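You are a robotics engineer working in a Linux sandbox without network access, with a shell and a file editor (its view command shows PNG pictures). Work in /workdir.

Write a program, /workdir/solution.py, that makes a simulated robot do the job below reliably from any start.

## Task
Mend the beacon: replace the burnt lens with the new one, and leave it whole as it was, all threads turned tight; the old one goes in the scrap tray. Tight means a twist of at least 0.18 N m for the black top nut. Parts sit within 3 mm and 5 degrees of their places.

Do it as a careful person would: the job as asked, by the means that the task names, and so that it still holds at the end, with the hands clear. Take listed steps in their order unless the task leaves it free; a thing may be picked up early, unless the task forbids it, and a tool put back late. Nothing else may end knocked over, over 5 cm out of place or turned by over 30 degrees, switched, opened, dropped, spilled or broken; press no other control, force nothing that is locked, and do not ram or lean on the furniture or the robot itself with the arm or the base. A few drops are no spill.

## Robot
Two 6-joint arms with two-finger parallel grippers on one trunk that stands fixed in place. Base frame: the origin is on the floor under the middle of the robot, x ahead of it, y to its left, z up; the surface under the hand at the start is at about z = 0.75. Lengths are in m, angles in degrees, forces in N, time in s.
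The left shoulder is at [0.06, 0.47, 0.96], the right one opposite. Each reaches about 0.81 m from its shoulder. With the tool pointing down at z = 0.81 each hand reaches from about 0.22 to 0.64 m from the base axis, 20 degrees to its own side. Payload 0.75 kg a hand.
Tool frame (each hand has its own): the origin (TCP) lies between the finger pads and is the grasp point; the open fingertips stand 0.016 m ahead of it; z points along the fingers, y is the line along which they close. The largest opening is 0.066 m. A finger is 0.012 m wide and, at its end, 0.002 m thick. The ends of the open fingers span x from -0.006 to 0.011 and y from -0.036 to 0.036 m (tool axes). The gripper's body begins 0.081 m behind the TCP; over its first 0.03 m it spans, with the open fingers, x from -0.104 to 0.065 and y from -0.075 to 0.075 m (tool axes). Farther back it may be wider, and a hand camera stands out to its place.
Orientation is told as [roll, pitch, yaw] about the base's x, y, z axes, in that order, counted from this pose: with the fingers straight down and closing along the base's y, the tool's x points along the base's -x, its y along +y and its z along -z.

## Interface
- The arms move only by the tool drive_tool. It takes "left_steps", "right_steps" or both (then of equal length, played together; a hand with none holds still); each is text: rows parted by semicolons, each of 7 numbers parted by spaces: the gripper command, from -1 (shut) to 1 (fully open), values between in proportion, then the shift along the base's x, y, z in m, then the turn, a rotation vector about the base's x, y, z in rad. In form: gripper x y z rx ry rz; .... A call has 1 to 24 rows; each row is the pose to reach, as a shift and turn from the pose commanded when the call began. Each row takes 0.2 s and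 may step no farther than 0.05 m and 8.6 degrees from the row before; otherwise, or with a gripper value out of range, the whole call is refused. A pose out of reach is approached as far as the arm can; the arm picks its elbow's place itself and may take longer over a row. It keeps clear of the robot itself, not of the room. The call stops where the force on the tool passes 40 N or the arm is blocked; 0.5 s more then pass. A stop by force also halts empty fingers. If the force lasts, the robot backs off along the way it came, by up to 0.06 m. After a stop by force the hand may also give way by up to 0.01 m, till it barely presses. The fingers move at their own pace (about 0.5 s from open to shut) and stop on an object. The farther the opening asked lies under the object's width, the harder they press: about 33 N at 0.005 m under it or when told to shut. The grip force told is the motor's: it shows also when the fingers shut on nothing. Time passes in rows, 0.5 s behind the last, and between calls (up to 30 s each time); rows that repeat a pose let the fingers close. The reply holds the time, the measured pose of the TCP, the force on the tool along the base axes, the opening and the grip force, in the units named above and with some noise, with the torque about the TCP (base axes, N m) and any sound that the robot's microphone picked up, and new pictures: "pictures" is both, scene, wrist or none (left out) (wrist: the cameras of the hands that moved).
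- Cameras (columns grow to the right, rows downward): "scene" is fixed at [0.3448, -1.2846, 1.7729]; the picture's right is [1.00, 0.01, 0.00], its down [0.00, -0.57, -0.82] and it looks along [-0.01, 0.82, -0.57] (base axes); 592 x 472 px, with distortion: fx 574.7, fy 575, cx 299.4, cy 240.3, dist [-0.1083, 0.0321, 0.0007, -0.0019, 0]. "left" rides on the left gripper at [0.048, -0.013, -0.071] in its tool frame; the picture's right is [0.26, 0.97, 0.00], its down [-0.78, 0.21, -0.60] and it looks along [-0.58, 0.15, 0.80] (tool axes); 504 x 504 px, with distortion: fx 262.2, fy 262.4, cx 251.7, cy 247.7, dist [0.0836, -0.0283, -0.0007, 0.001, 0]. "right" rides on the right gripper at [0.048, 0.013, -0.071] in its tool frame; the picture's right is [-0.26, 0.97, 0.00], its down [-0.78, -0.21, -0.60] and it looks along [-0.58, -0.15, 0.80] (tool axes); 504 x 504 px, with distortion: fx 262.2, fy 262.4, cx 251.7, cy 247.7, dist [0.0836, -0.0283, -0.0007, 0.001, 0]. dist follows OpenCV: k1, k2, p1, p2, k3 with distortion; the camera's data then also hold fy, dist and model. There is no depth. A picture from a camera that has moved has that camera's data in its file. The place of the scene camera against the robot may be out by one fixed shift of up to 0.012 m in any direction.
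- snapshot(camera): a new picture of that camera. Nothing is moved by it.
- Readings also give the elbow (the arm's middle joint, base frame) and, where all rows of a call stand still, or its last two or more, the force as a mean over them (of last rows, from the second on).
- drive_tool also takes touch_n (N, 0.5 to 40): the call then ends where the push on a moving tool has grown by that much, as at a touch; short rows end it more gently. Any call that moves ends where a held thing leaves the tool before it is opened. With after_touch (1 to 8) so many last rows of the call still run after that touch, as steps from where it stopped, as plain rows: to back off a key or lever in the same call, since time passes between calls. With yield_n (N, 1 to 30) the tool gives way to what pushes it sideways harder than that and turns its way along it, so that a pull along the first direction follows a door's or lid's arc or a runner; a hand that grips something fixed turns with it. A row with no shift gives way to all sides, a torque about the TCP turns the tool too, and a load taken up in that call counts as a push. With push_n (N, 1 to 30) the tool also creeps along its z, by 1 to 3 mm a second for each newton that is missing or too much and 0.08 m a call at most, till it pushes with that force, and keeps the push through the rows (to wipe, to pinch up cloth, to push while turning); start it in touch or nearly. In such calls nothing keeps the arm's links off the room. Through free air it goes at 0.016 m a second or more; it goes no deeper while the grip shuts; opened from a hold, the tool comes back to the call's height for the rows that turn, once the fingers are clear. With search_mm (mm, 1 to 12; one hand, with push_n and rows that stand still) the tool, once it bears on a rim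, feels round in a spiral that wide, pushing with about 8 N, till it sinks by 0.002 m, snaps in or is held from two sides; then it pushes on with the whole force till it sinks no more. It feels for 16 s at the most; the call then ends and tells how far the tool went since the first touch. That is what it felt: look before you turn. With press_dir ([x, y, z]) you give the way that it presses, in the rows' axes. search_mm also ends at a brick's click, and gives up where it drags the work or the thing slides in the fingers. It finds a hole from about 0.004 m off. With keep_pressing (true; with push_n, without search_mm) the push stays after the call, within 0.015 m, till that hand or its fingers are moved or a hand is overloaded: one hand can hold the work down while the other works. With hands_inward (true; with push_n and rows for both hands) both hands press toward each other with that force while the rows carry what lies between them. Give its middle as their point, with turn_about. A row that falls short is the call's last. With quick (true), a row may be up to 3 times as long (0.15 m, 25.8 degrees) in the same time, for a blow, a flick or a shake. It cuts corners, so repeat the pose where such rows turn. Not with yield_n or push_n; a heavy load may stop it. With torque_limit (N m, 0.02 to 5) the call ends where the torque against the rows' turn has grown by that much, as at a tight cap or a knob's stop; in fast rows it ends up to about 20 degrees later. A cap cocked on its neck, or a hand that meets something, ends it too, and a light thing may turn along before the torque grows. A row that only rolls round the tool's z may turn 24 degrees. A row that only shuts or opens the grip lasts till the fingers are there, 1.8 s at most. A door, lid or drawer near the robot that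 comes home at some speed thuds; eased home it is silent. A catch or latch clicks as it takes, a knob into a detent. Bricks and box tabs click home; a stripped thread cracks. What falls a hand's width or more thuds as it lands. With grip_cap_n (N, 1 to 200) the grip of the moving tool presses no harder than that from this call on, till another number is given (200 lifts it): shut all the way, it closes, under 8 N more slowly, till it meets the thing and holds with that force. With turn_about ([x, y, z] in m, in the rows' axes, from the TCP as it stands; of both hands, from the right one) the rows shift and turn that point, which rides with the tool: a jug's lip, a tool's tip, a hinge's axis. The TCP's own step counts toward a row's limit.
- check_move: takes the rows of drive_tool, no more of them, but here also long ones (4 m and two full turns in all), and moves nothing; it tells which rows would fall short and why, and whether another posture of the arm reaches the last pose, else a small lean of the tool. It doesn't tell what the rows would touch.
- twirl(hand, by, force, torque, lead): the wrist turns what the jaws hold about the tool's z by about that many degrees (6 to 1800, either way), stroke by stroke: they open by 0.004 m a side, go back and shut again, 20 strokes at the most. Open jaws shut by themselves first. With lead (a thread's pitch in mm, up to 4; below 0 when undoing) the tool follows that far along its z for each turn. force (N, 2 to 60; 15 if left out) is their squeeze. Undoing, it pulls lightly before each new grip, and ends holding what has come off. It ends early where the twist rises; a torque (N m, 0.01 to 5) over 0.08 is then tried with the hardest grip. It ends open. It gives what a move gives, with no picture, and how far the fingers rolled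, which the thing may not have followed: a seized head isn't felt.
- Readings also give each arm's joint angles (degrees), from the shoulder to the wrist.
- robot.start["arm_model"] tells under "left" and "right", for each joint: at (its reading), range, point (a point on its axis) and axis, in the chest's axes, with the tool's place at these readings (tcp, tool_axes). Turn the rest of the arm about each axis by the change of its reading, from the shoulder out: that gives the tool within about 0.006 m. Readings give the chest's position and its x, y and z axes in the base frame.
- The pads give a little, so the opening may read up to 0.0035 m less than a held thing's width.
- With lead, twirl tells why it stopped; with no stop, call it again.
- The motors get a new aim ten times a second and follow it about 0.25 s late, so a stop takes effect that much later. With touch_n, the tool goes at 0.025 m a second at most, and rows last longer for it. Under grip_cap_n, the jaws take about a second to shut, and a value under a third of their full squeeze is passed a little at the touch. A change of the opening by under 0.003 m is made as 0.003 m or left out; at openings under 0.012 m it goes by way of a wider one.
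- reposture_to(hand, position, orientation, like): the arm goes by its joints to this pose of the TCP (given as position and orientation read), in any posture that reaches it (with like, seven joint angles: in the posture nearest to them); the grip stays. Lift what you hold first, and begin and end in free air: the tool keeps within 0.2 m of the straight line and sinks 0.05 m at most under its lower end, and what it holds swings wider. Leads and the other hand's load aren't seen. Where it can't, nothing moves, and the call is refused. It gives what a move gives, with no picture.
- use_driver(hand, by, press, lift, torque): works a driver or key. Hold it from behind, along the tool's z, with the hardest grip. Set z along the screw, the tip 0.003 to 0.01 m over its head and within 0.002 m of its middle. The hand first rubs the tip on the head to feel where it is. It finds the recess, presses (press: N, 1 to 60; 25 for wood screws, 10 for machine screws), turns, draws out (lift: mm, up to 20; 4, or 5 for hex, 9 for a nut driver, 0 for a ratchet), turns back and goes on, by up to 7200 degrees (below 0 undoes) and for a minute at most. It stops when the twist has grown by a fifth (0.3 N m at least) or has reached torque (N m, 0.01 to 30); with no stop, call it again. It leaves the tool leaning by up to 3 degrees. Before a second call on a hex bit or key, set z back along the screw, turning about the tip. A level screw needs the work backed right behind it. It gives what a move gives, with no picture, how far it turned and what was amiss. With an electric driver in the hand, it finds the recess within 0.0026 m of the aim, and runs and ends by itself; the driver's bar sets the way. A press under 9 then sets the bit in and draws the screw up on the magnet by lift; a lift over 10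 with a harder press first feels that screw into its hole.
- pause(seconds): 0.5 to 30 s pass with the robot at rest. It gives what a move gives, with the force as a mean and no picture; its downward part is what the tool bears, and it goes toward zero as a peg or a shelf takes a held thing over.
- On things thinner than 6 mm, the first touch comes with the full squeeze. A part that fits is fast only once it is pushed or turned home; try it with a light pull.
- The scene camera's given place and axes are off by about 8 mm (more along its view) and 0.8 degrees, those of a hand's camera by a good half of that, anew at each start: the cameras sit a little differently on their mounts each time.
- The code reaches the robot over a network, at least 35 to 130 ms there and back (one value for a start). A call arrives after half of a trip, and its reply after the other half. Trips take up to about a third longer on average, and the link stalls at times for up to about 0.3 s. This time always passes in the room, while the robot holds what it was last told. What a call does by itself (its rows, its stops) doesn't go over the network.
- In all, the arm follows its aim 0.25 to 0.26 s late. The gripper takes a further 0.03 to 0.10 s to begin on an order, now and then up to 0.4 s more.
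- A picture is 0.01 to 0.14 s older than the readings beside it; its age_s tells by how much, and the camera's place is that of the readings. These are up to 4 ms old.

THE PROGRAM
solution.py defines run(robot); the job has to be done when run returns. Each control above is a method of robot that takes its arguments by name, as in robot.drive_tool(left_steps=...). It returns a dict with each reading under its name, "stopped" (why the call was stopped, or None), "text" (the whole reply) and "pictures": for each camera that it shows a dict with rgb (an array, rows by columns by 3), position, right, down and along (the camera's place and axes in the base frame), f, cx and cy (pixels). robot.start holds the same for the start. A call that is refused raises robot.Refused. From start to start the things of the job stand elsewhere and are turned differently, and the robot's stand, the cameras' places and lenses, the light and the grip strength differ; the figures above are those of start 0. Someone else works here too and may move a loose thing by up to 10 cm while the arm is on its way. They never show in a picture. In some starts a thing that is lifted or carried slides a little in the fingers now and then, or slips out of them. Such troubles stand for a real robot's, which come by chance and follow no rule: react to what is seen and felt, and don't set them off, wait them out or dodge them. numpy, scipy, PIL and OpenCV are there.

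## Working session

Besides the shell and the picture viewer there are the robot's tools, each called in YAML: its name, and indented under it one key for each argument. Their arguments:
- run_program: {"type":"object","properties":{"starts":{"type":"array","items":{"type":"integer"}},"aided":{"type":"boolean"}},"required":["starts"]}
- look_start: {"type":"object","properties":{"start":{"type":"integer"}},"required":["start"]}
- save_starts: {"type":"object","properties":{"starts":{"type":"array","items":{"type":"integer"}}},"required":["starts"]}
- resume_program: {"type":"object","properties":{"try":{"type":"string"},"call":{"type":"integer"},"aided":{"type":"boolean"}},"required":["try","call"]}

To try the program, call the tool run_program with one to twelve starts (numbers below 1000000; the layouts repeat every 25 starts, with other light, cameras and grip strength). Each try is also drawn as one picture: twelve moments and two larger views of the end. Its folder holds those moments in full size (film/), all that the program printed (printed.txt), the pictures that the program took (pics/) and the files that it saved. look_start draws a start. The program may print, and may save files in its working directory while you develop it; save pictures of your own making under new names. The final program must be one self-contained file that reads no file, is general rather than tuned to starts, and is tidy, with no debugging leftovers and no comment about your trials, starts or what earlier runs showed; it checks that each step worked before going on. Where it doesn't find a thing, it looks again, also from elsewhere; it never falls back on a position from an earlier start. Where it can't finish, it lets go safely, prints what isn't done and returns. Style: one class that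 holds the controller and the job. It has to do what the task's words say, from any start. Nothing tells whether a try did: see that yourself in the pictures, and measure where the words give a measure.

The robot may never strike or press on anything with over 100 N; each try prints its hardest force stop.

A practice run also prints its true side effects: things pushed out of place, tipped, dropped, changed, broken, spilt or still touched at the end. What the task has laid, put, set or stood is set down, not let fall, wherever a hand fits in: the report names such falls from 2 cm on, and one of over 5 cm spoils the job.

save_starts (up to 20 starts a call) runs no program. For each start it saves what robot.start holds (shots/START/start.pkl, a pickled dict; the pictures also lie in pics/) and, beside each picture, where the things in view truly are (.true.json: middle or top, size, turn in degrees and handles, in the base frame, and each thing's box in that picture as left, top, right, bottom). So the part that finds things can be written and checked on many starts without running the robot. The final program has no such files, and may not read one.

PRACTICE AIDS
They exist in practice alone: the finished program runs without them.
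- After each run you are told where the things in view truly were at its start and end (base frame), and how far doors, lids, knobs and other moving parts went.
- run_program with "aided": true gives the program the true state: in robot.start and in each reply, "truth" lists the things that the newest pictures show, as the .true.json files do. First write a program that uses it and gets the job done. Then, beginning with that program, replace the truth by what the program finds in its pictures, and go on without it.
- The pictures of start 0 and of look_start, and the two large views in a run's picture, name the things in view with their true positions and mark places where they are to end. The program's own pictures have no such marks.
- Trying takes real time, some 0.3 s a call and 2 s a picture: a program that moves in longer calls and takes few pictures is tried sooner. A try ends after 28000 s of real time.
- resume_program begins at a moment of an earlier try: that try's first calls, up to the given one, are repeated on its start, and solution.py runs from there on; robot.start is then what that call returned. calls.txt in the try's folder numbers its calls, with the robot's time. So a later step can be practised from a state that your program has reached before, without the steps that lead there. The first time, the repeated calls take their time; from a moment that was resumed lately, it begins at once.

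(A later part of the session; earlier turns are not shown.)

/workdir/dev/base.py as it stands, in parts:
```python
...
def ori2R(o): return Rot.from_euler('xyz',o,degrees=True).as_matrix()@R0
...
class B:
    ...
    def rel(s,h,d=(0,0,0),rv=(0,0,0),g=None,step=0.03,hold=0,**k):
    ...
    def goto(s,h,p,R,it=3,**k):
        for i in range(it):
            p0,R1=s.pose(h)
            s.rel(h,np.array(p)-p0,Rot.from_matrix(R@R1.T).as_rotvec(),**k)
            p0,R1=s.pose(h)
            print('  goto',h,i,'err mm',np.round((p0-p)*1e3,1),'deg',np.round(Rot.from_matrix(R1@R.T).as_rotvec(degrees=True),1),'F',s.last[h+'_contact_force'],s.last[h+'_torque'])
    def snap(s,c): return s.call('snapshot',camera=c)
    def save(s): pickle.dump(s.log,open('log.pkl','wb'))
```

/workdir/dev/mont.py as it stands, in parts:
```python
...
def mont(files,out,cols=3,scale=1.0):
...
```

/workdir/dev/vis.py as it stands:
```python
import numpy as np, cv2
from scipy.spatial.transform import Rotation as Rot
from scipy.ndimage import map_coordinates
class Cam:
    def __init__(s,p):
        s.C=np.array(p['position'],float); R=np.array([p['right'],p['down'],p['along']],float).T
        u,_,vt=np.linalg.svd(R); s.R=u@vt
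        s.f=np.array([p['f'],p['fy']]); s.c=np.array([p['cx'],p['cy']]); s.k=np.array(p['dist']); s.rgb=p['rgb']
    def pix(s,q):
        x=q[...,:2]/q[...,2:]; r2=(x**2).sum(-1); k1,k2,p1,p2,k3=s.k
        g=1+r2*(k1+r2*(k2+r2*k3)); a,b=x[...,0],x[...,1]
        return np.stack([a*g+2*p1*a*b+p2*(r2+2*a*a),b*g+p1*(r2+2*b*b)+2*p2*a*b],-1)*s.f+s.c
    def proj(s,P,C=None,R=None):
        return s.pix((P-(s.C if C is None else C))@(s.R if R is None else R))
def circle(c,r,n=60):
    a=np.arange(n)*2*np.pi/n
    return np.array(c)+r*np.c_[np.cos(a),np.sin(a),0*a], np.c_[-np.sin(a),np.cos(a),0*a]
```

View /workdir/v/m.png

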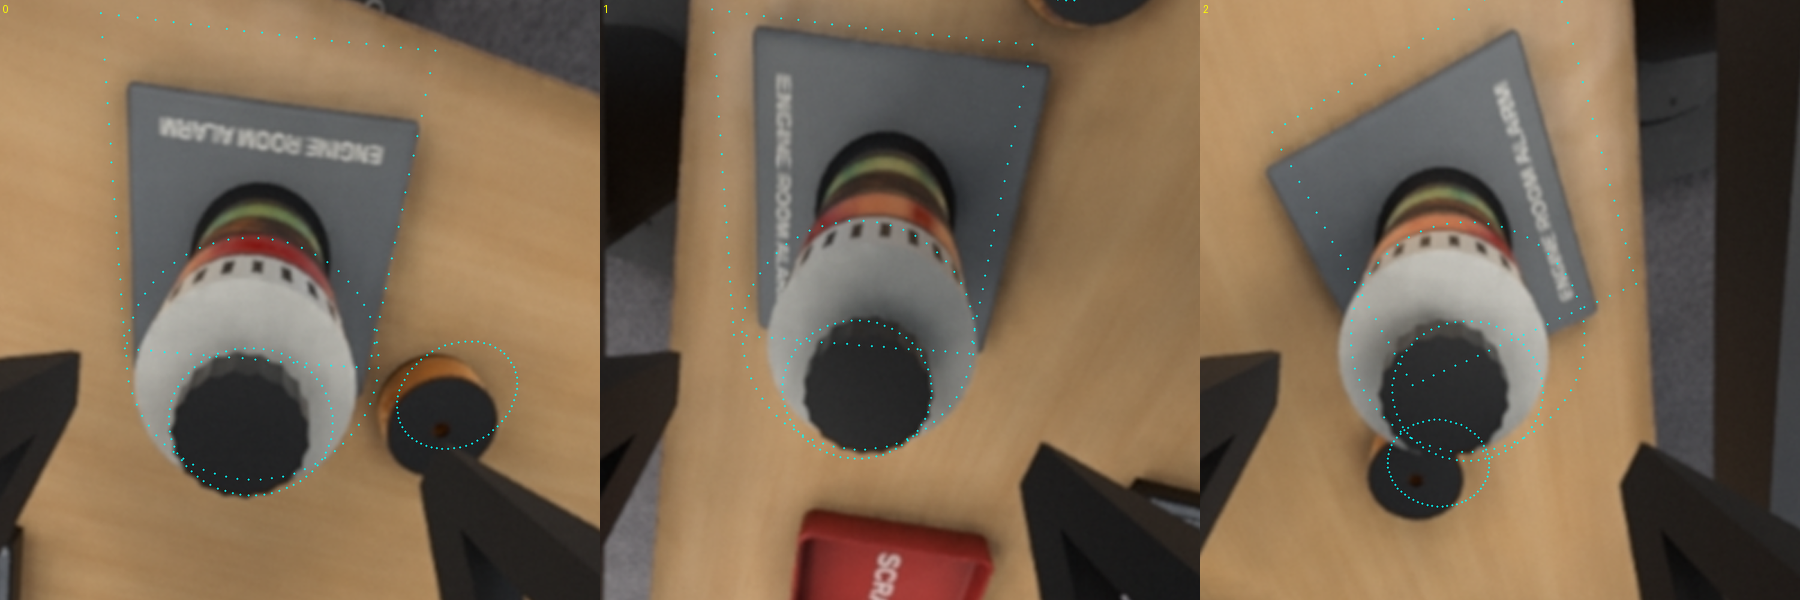

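```bash
cd /workdir; cat > dev/t2.py <<'E'
import sys; sys.path.insert(0,'dev')
from vis import *; from base import *; import pickle; from mont import mont
ims=[]
for s in range(25):
    d=pickle.load(open(f'shots/{s}/start.pkl','rb'))
    for h in ['left','right']:
        c=Cam(d['pictures'][h]); p=np.array(d[h+'_position']); R=ori2R(d[h+'_orientation'])
        if s<6: print(s,h,np.round(R.T@(c.C-p)*1e3,1),np.round(R.T@c.R[:,2],3),c.f,c.c,c.k,c.rgb.shape,d[h+'_width'])
        im=c.rgb.copy()
        im=(255*(im/255.)**0.6).astype(np.uint8)
        P=np.array([[x,y,.016] for x in (-.006,.006) for y in (-.033,.033)]+[[0,0,0]])
        for u in c.proj(p+P@R.T): cv2.circle(im,tuple(np.round(u).astype(int)),2,(0,255,255),-1)
        if s in (1,4,7): ims.append(im)
mont(ims,'v/m.png',3,1)
E
python3 dev/t2.py
```

```text
0 left [ 48.1 -12.4 -70.7] [-0.576  0.153  0.803] [262.2 262.4] [251.7 247.7] [ 0.0836 -0.0283 -0.0007  0.001   0.    ] (504, 504, 3) 0.066
0 right [ 47.9  13.2 -70. ] [-0.576 -0.154  0.803] [262.2 262.4] [251.7 247.7] [ 0.0836 -0.0283 -0.0007  0.001   0.    ] (504, 504, 3) 0.066
1 left [ 47.5 -12.4 -70.5] [-0.578  0.152  0.802] [262.2 262.4] [251.7 247.7] [ 0.0836 -0.0283 -0.0007  0.001   0.    ] (504, 504, 3) 0.0659
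1 right [ 47.3  12.4 -69.6] [-0.577 -0.153  0.802] [262.2 262.4] [251.7 247.7] [ 0.0836 -0.0283 -0.0007  0.001   0.    ] (504, 504, 3) 0.0659
2 left [ 47.8 -12.2 -70.9] [-0.577  0.153  0.803] [262.2 262.4] [251.7 247.7] [ 0.0836 -0.0283 -0.0007  0.001   0.    ] (504, 504, 3) 0.0661
2 right [ 47.8  12.8 -70. ] [-0.577 -0.153  0.802] [262.2 262.4] [251.7 247.7] [ 0.0836 -0.0283 -0.0007  0.001   0.    ] (504, 504, 3) 0.0661
3 left [ 48.5 -12.6 -70.6] [-0.579  0.153  0.801] [262.2 262.4] [251.7 247.7] [ 0.0836 -0.0283 -0.0007  0.001   0.    ] (504, 504, 3) 0.066
3 right [ 47.9  13.  -70. ] [-0.578 -0.153  0.802] [262.2 262.4] [251.7 247.7] [ 0.0836 -0.0283 -0.0007  0.001   0.    ] (504, 504, 3) 0.066
4 left [ 47.9 -12.2 -70.5] [-0.576  0.154  0.803] [262.2 262.4] [251.7 247.7] [ 0.0836 -0.0283 -0.0007  0.001   0.    ] (504, 504, 3) 0.066
4 right [ 47.8  12.8 -70. ] [-0.576 -0.152  0.803] [262.2 262.4] [251.7 247.7] [ 0.0836 -0.0283 -0.0007  0.001   0.    ] (504, 504, 3) 0.066
5 left [ 48.  -13.4 -70.4] [-0.576  0.154  0.803] [262.2 262.4] [251.7 247.7] [ 0.0836 -0.0283 -0.0007  0.001   0.    ] (504, 504, 3) 0.0659
5 right [ 48.2  12.6 -70. ] [-0.576 -0.153  0.803] [262.2 262.4] [251.7 247.7] [ 0.0836 -0.0283 -0.0007  0.001   0.    ] (504, 504, 3) 0.0659
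```

View /workdir/v/m.png

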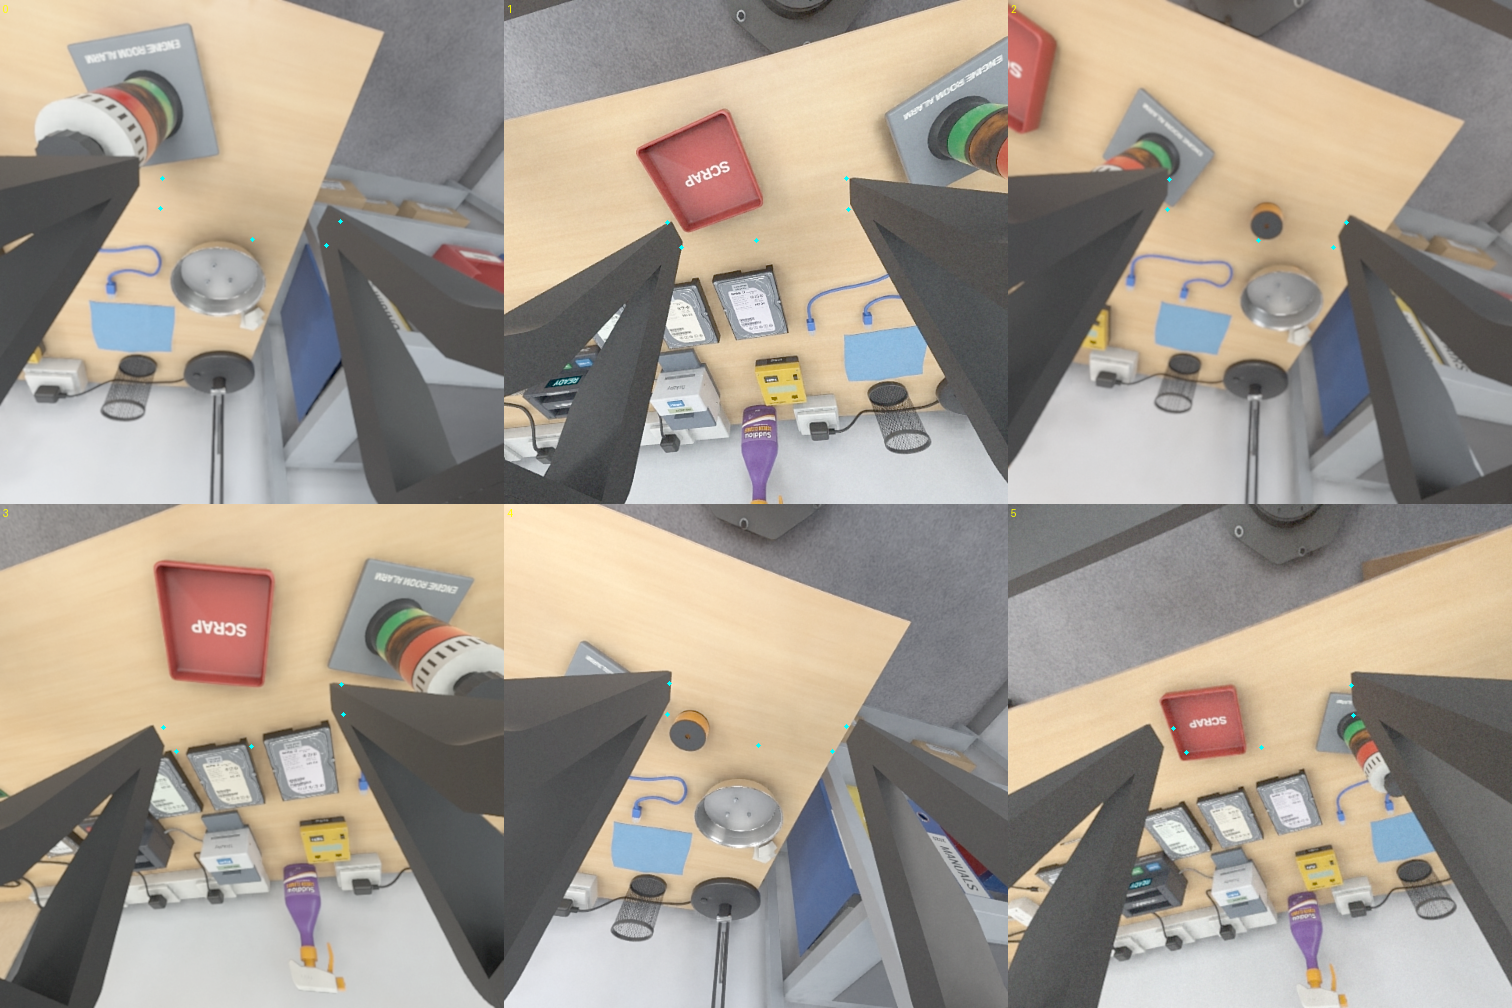

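```bash
cd /workdir; cat >> dev/vis.py <<'E'

def T_of(R,p):
    T=np.eye(4); T[:3,:3]=R; T[:3,3]=p; return T
def inv(T): return T_of(T[:3,:3].T,-T[:3,:3].T@T[:3,3])
def twist(x): return T_of(Rot.from_rotvec(x[3:6]).as_matrix(),x[:3])
def ap(T,P): return P@T[:3,:3].T+T[:3,3]
DARK,BRIGHT,COOL,ANY=0,1,2,3
def hidden(P,eye,solids):
    """solids: (r,z0,z1) coaxial."""
    d=eye-P; out=np.zeros(len(P),bool)
    a=(d[:,:2]**2).sum(1)+1e-12; b=(P[:,:2]*d[:,:2]).sum(1); dz=np.where(abs(d[:,2])<1e-9,1e-9,d[:,2])
    for r,z0,z1 in solids:
        ta,tb=(z0+3e-4-P[:,2])/dz,(z1-3e-4-P[:,2])/dz
        lo,hi=np.maximum(np.minimum(ta,tb),0),np.minimum(np.maximum(ta,tb),1)
        t=np.clip(-b/a,lo,hi); q=np.linalg.norm(P[:,:2]+t[:,None]*d[:,:2],axis=1)
        own=np.linalg.norm(P[:,:2],axis=1)<r+1e-4
        own&=(P[:,2]>z0-1e-3)&(P[:,2]<z1+1e-3)
        out|=(hi>lo)&(q<np.where(own,r-2e-4,r+1.5e-3))
    return out
def rim(r,z,eye,side,kind,n=48,tag=0):
    a=np.arange(n)*2*np.pi/n; o=np.c_[np.cos(a),np.sin(a),0*a]; P=r*o+[0,0,z]
    face=((eye-P)*o).sum(1)/np.linalg.norm(eye[:2]-P[:,:2],axis=1)
    k={'near':face>0.15,'far':face<-0.1,'all':face<2}[side]
    return P[k],np.c_[-o[:,1],o[:,0],0*a][k],o[k],np.full(k.sum(),kind),np.full(k.sum(),tag)
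def flanks(r,z0,z1,eye,kind,n=5,tag=0):
    d=np.hypot(*eye[:2]); 
    if d<=r*1.05: n=0
    a=np.repeat(np.arctan2(eye[1],eye[0])+np.array([-1,1])*np.arccos(min(r/d,1)),n)
    o=np.c_[np.cos(a),np.sin(a),0*a]; P=r*o; P[:,2]=np.tile(np.linspace(z0,z1,n),2)
    return P,np.tile([0,0,1.],(2*n,1)),o,np.full(2*n,kind),np.full(2*n,tag)
def square(h,z0,z1,eye,kind,n=16,tag=0):
    out=[]
    for o in np.array([[1,0,0],[0,1,0],[-1,0,0],[0,-1,0.]]):
        t=np.array([-o[1],o[0],0]); z=z0 if eye@o>h else z1
        out.append((h*o+np.linspace(-.88,.88,n)[:,None]*h*t+[0,0,z],np.tile(t,(n,1)),np.tile(o,(n,1)),np.full(n,kind),np.full(n,tag)))
    return join(out)
def join(es): return tuple(np.concatenate(c) for c in zip(*es))
def keep(e,k): return tuple(c[k] for c in e)
def grads(c):
    if not hasattr(c,'im'):
        c.im=cv2.GaussianBlur(c.rgb.astype(np.float32),(0,0),0.7)
def place(c,T,e):
    """pixels and outward normals of edge points; T: object -> camera"""
    P,t,o=e[:3]; u=c.pix(ap(T,P)); tt=c.pix(ap(T,P+1e-4*t))-u; n=np.c_[tt[:,1],-tt[:,0]]; n/=np.linalg.norm(n,axis=1)[:,None]+1e-12
    n*=np.sign(((c.pix(ap(T,P+1e-4*o))-u)*n).sum(1))[:,None]
    return u,n
def strength(a,b,kind):
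    """a inside colour, b outside colour"""
    la,lb=a.mean(-1),b.mean(-1); s=(la+lb)/2+25
    lum=(lb-la)/s; warm=((b[...,0]-b[...,2])/(lb+25)-(a[...,0]-a[...,2])/(la+25))
    anyc=np.sqrt(((b-a)**2).mean(-1))/s
    return np.choose(kind,[lum,-lum,warm,anyc])
def sample(c,u):
    grads(c); sh=u.shape[:-1]; m=u.reshape(sh[0],-1,2).astype(np.float32)
    return cv2.remap(c.im,m[...,0],m[...,1],cv2.INTER_LINEAR,borderMode=cv2.BORDER_REPLICATE).reshape(*sh,3)
def search(c,u,n,kind,w):
    s=np.arange(-w-2,w+2.01,0.5); t=np.c_[-n[:,1],n[:,0]]
    pr=sum(sample(c,u[:,None]+s[None,:,None]*n[:,None]+k*t[:,None]) for k in(-1,0,1))/3
    g=strength(pr[:,:-4],pr[:,4:],kind[:,None]); s=s[2:-2]
    pk=np.zeros_like(g); pk[:,1:-1]=np.where((g[:,1:-1]>=g[:,:-2])&(g[:,1:-1]>g[:,2:]),g[:,1:-1],0)
    i=np.argmax(np.minimum(pk,0.25+0.1*pk)*np.exp(-0.5*(s/w)**2),1).clip(1,len(s)-2); r=np.arange(len(u))
    best=pk[r,i]
    # place the edge where the colour is halfway between its two sides
    j=(i[:,None]+2+np.arange(-5,6)).clip(0,pr.shape[1]-1); q=pr[r[:,None],j]
    d=q[:,-1]-q[:,0]; f=(((q-q[:,:1])*d[:,None]).sum(-1)/((d*d).sum(-1)[:,None]+1e-6)).clip(0,1)
    off=s[i]+2.5-0.5*(f.sum(1)-0.5)
    return off,best
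def fit(c,model,Tof,x0,sig,ws=(8,5,3,2),mask=None,dbg=None):
    x=np.array(x0,float); sig=np.array(sig,float); H,W=c.rgb.shape[:2]
    for w in ws:
        T=Tof(x); e=model(inv(T)[:3,3]); u,n=place(c,T,e)
        ok=(ap(T,e[0])[:,2]>0.01)&(u>4).all(1)&(u[:,0]<W-5)&(u[:,1]<H-5)
        if mask is not None: ok&=~mask[u[:,1].clip(0,H-1).astype(int),u[:,0].clip(0,W-1).astype(int)]
        e=keep(e,ok); u,n=u[ok],n[ok]
        off,st=search(c,u,n,e[3],w); tgt=u+off[:,None]*n; w0=np.clip(st/0.12,0,1)*(st>0.03)
        res=lambda x:((c.pix(ap(Tof(x),e[0]))-tgt)*n).sum(1)
        r=res(x); J=np.stack([(res(x+np.eye(len(x))[k]*1e-5)-r)/1e-5 for k in range(len(x))],1); dx=np.zeros(len(x))
        for it in range(6):
            rr=r+J@dx; sc=max(0.4,w*0.6**(it+1)); wt=w0/(1+(rr/sc)**2)**2/0.5**2
            A=J.T@(J*wt[:,None])+np.diag(sig**-2); dx=-np.linalg.solve(A,J.T@(wt*r)+(x-x0)/sig**2)
        x=x+dx
    r=res(x); good=(abs(r)<1)&(w0>0)
    return dict(x=x,T=Tof(x),cov=np.linalg.inv(A),good=good.mean(),n=len(r),r=r,w=w0,e=e,u=u,tgt=tgt,nrm=n,rms=np.sqrt(np.mean(r[good]**2)))
def coarse(c,T,e,span=40,scales=(.92,1,1.08),mask=None):
    u,n=place(c,T,e); m=u.mean(0); g=np.arange(-span,span+1,2.); S=np.stack(np.meshgrid(g,g),-1).reshape(-1,2); best=(-1,)
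    for k in scales:
        v=(m+(u-m)*k)[:,None]+S[None]
        sc=np.clip(strength(sample(c,v-2.5*n[:,None]),sample(c,v+2.5*n[:,None]),e[3][:,None]),-.1,.3).mean(0)
        i=sc.argmax()
        if sc[i]>best[0]: best=(sc[i],S[i],k)
    return best+(m,)
def ray(c,u):
    x=cv2.undistortPoints(np.array(u,float).reshape(-1,1,2),np.array([[c.f[0],0,c.c[0]],[0,c.f[1],c.c[1]],[0,0,1]]),c.k).reshape(-1,2)
    v=np.c_[x,np.ones(len(x))]; return v/np.linalg.norm(v,axis=1)[:,None]
def draw(c,f,k=3,im=None):
    if im is None: im=cv2.resize((255*(c.rgb/255.)**.75).astype(np.uint8),None,fx=k,fy=k,interpolation=cv2.INTER_CUBIC)
    u=c.pix(ap(f['T'],f['e'][0]))
    for a,r,w in zip(u,f['r'],f['w']):
        cv2.circle(im,tuple(np.round((a+.5)*k-.5).astype(int)),1,(0,255,255) if abs(r)<1 and w>0 else (255,0,255),-1)
    return im
G=dict(pz0=.002,pz1=.012,ph=.055,fr=.030,nut0=.167,nutr=.0137)
def tower(level=5):
    """level: parts on the rod"""
    top=[.036,.068,.100,.132,.156,.156][level]
    def m(eye):
        es=[square(G['ph'],G['pz0'],G['pz1'],eye,COOL,tag=0),rim(G['fr'],G['pz1'],eye,'all',DARK,tag=1),flanks(.025,.04,top-.004,eye,ANY,n=10,tag=2)]
        so=[(.025,.012,top)]
        if level>=4: es+=[rim(.025,top,eye,'far',BRIGHT,tag=3),rim(.025,.132,eye,'near',BRIGHT,tag=4)]
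        else: es+=[rim(.025,top,eye,'all',DARK,tag=3)]
        if level==5:
            es+=[rim(G['nutr'],.178,eye,'far',DARK,tag=5),rim(G['nutr'],G['nut0'],eye,'near',DARK,tag=6)]; so+=[(.014,G['nut0'],.178),(.008,.156,G['nut0'])]
        e=join(es); return keep(e,~hidden(e[0],eye,so))
    return m
def locate(c,T,model):
    e=model(inv(T)[:3,3]); e=keep(e,e[4]<=1)
    sc,S,k,m=coarse(c,T,e); a,b=ray(c,[m,m+S])
    ax=np.cross(a,b); T=T_of(Rot.from_rotvec(ax).as_matrix(),0)@T; T[:3,3]/=k
    return fit(c,model,lambda x:T@twist(x),np.zeros(6),[.02]*3+[.1]*3,ws=(12,10,8,5,3,2,2))
E
cat > dev/t1.py <<'E'
import sys; sys.path.insert(0,'dev')
from vis import *; from base import *; import pickle; from mont import mont
np.set_printoptions(suppress=True,precision=2,linewidth=200)
L=pickle.load(open('runs/003_start9/log.pkl','rb'))
ims=[]; Tb=T_of(Rot.from_euler('z',-80,degrees=True).as_matrix(),[.289,.106,.75])
for n,k,o in L:
    if 'left_position' in o: last=o
    if n=='snapshot' and k['camera']=='left':
        c=Cam(o['pictures']['left']); Tc=T_of(c.R,c.C)
        f=locate(c,inv(Tc)@Tb,tower())
        Tt=Tb@inv(f['T']); Th=T_of(ori2R(last['left_orientation']),last['left_position'])
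        print('good %.2f rms %.2f'%(f['good'],f['rms']),'dC',(Tt[:3,3]-c.C)*1e3,'rot',Rot.from_matrix(Tt[:3,:3]@c.R.T).as_rotvec(degrees=True),'sd',np.sqrt(np.diag(f['cov']))*[1e3,1e3,1e3,57,57,57],np.array([np.median(f['r'][f['e'][4]==t]) for t in range(7)]))
        ims.append(draw(c,f)[60:860,400:1200])
mont([ims[i] for i in (0,3,6)],'v/m.png',3,0.75)
E
python3 dev/t1.py
```

```text
good 0.95 rms 0.39 dC [-3.33  3.46 15.5 ] rot [-1.93  2.82 -0.17] sd [0.13 0.13 0.65 0.07 0.06 0.17] [ 0.03  0.2   0.73 -0.41 -0.18  0.15   nan]
good 0.94 rms 0.37 dC [-4.    2.73 15.76] rot [-1.97  2.82  0.64] sd [0.11 0.12 0.45 0.07 0.05 0.15] [ 0.01  0.45  0.62 -0.47 -0.03  0.17   nan]
good 0.95 rms 0.39 dC [-4.44  2.47 15.96] rot [-1.96  2.69  1.11] sd [0.1  0.11 0.33 0.07 0.04 0.14] [ 0.04  0.61  0.28 -0.47  0.06  0.12   nan]
good 0.93 rms 0.39 dC [-4.25  2.1  15.62] rot [-1.89  2.66  1.43] sd [0.09 0.1  0.24 0.06 0.04 0.13] [ 0.07  0.58 -0.07 -0.46  0.01  0.08   nan]
good 0.96 rms 0.39 dC [-4.34  4.92 14.77] rot [-1.72  2.61  1.34] sd [0.1  0.1  0.26 0.06 0.05 0.13] [ 0.01  0.57 -0.01 -0.44 -0.08  0.18   nan]
good 0.90 rms 0.38 dC [-2.71  7.31 12.95] rot [-1.54  2.54  1.42] sd [0.09 0.09 0.26 0.05 0.06 0.12] [-0.04  0.56  0.06 -0.23 -0.11  0.05  1.1 ]
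good 0.88 rms 0.39 dC [-0.22  9.01 11.88] rot [-1.56  2.31  1.24] sd [0.09 0.09 0.28 0.04 0.07 0.14] [-0.    0.52 -0.36 -0.26 -0.1   0.13  1.08]
good 0.94 rms 0.39 dC [-2.86  0.12 15.88] rot [-2.11  2.68  1.25] sd [0.09 0.1  0.27 0.06 0.05 0.13] [-0.03  0.53  0.33 -0.52  0.04  0.2    nan]
good 0.88 rms 0.38 dC [-0.5  -1.4  15.22] rot [-2.18  2.43  1.33] sd [0.09 0.1  0.29 0.05 0.06 0.13] [-0.05  0.52  0.2  -0.29  0.04  0.61   nan]
numpy/_core/fromnumeric.py:3860: RuntimeWarning: Mean of empty slice.
  return _methods._mean(a, axis=axis, dtype=dtype,
numpy/_core/_methods.py:144: RuntimeWarning: invalid value encountered in scalar divide
  ret = ret.dtype.type(ret / rcount)
```

View /workdir/v/m.png

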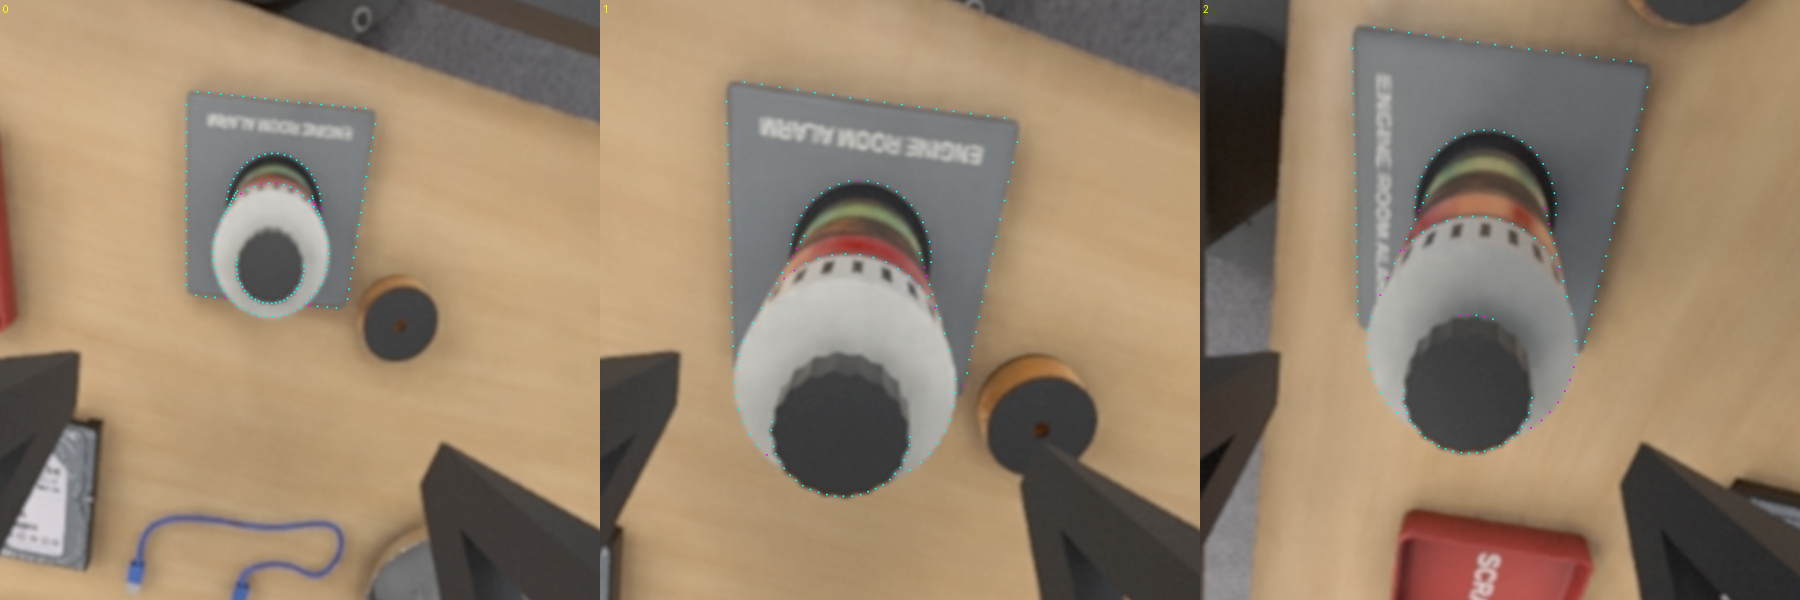

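```bash
cd /workdir; cat > dev/e3.py <<'E'
def run(robot):
    b=B(robot)
    T={t['name']:t for t in robot.start['truth']}
    c=np.array(T['beacon base']['centre'])*[1,1,0]
    h='left' if c[1]>0 else 'right'; o='right' if h=='left' else 'left'; sg=1 if h=='left' else -1
    try:
        b.goto(o,[0.33,-0.27*sg,1.05],ori2R([0,0,0]),it=1)
        b.goto(h,c+[0,0,1.03],ori2R([0,0,0]),it=1); b.snap(h)
        for yaw in [0,45,90,0,-45,-90,-135,-180,-90,-45,0]:
            b.goto(h,c+[0,0,0.965],ori2R([0,0,yaw*sg]),it=1); b.snap(h)
        for d,ori in [((0,.08,.97),(0,0,0)),((0,-.06,.97),(0,0,0)),((-.05,0,.97),(0,0,0)),((-.03,.03*sg,.97),(0,-20,-45*sg)),((0,0,.97),(0,-35,-45*sg)),((0,0,.97),(15,0,-45*sg)),((0,0,.97),(-15,0,-45*sg))]:
            b.goto(h,c+d,ori2R(ori),it=1); b.snap(h)
        b.goto(h,[0.40,0.25*sg,1.0],ori2R([0,0,0]),it=1)
        for hh in (h,o):
            b.goto(hh,[0.36,0.2 if hh=='left' else -.25,.98],ori2R([0,25,0]),it=1)
            for g in (1,.55,.1,-.4,-1):
                b.rel(hh,g=g,hold=2); b.snap(hh)
    finally:
        b.save()
E
cat dev/base.py dev/e3.py > solution.py
```

```text
(no output)
```

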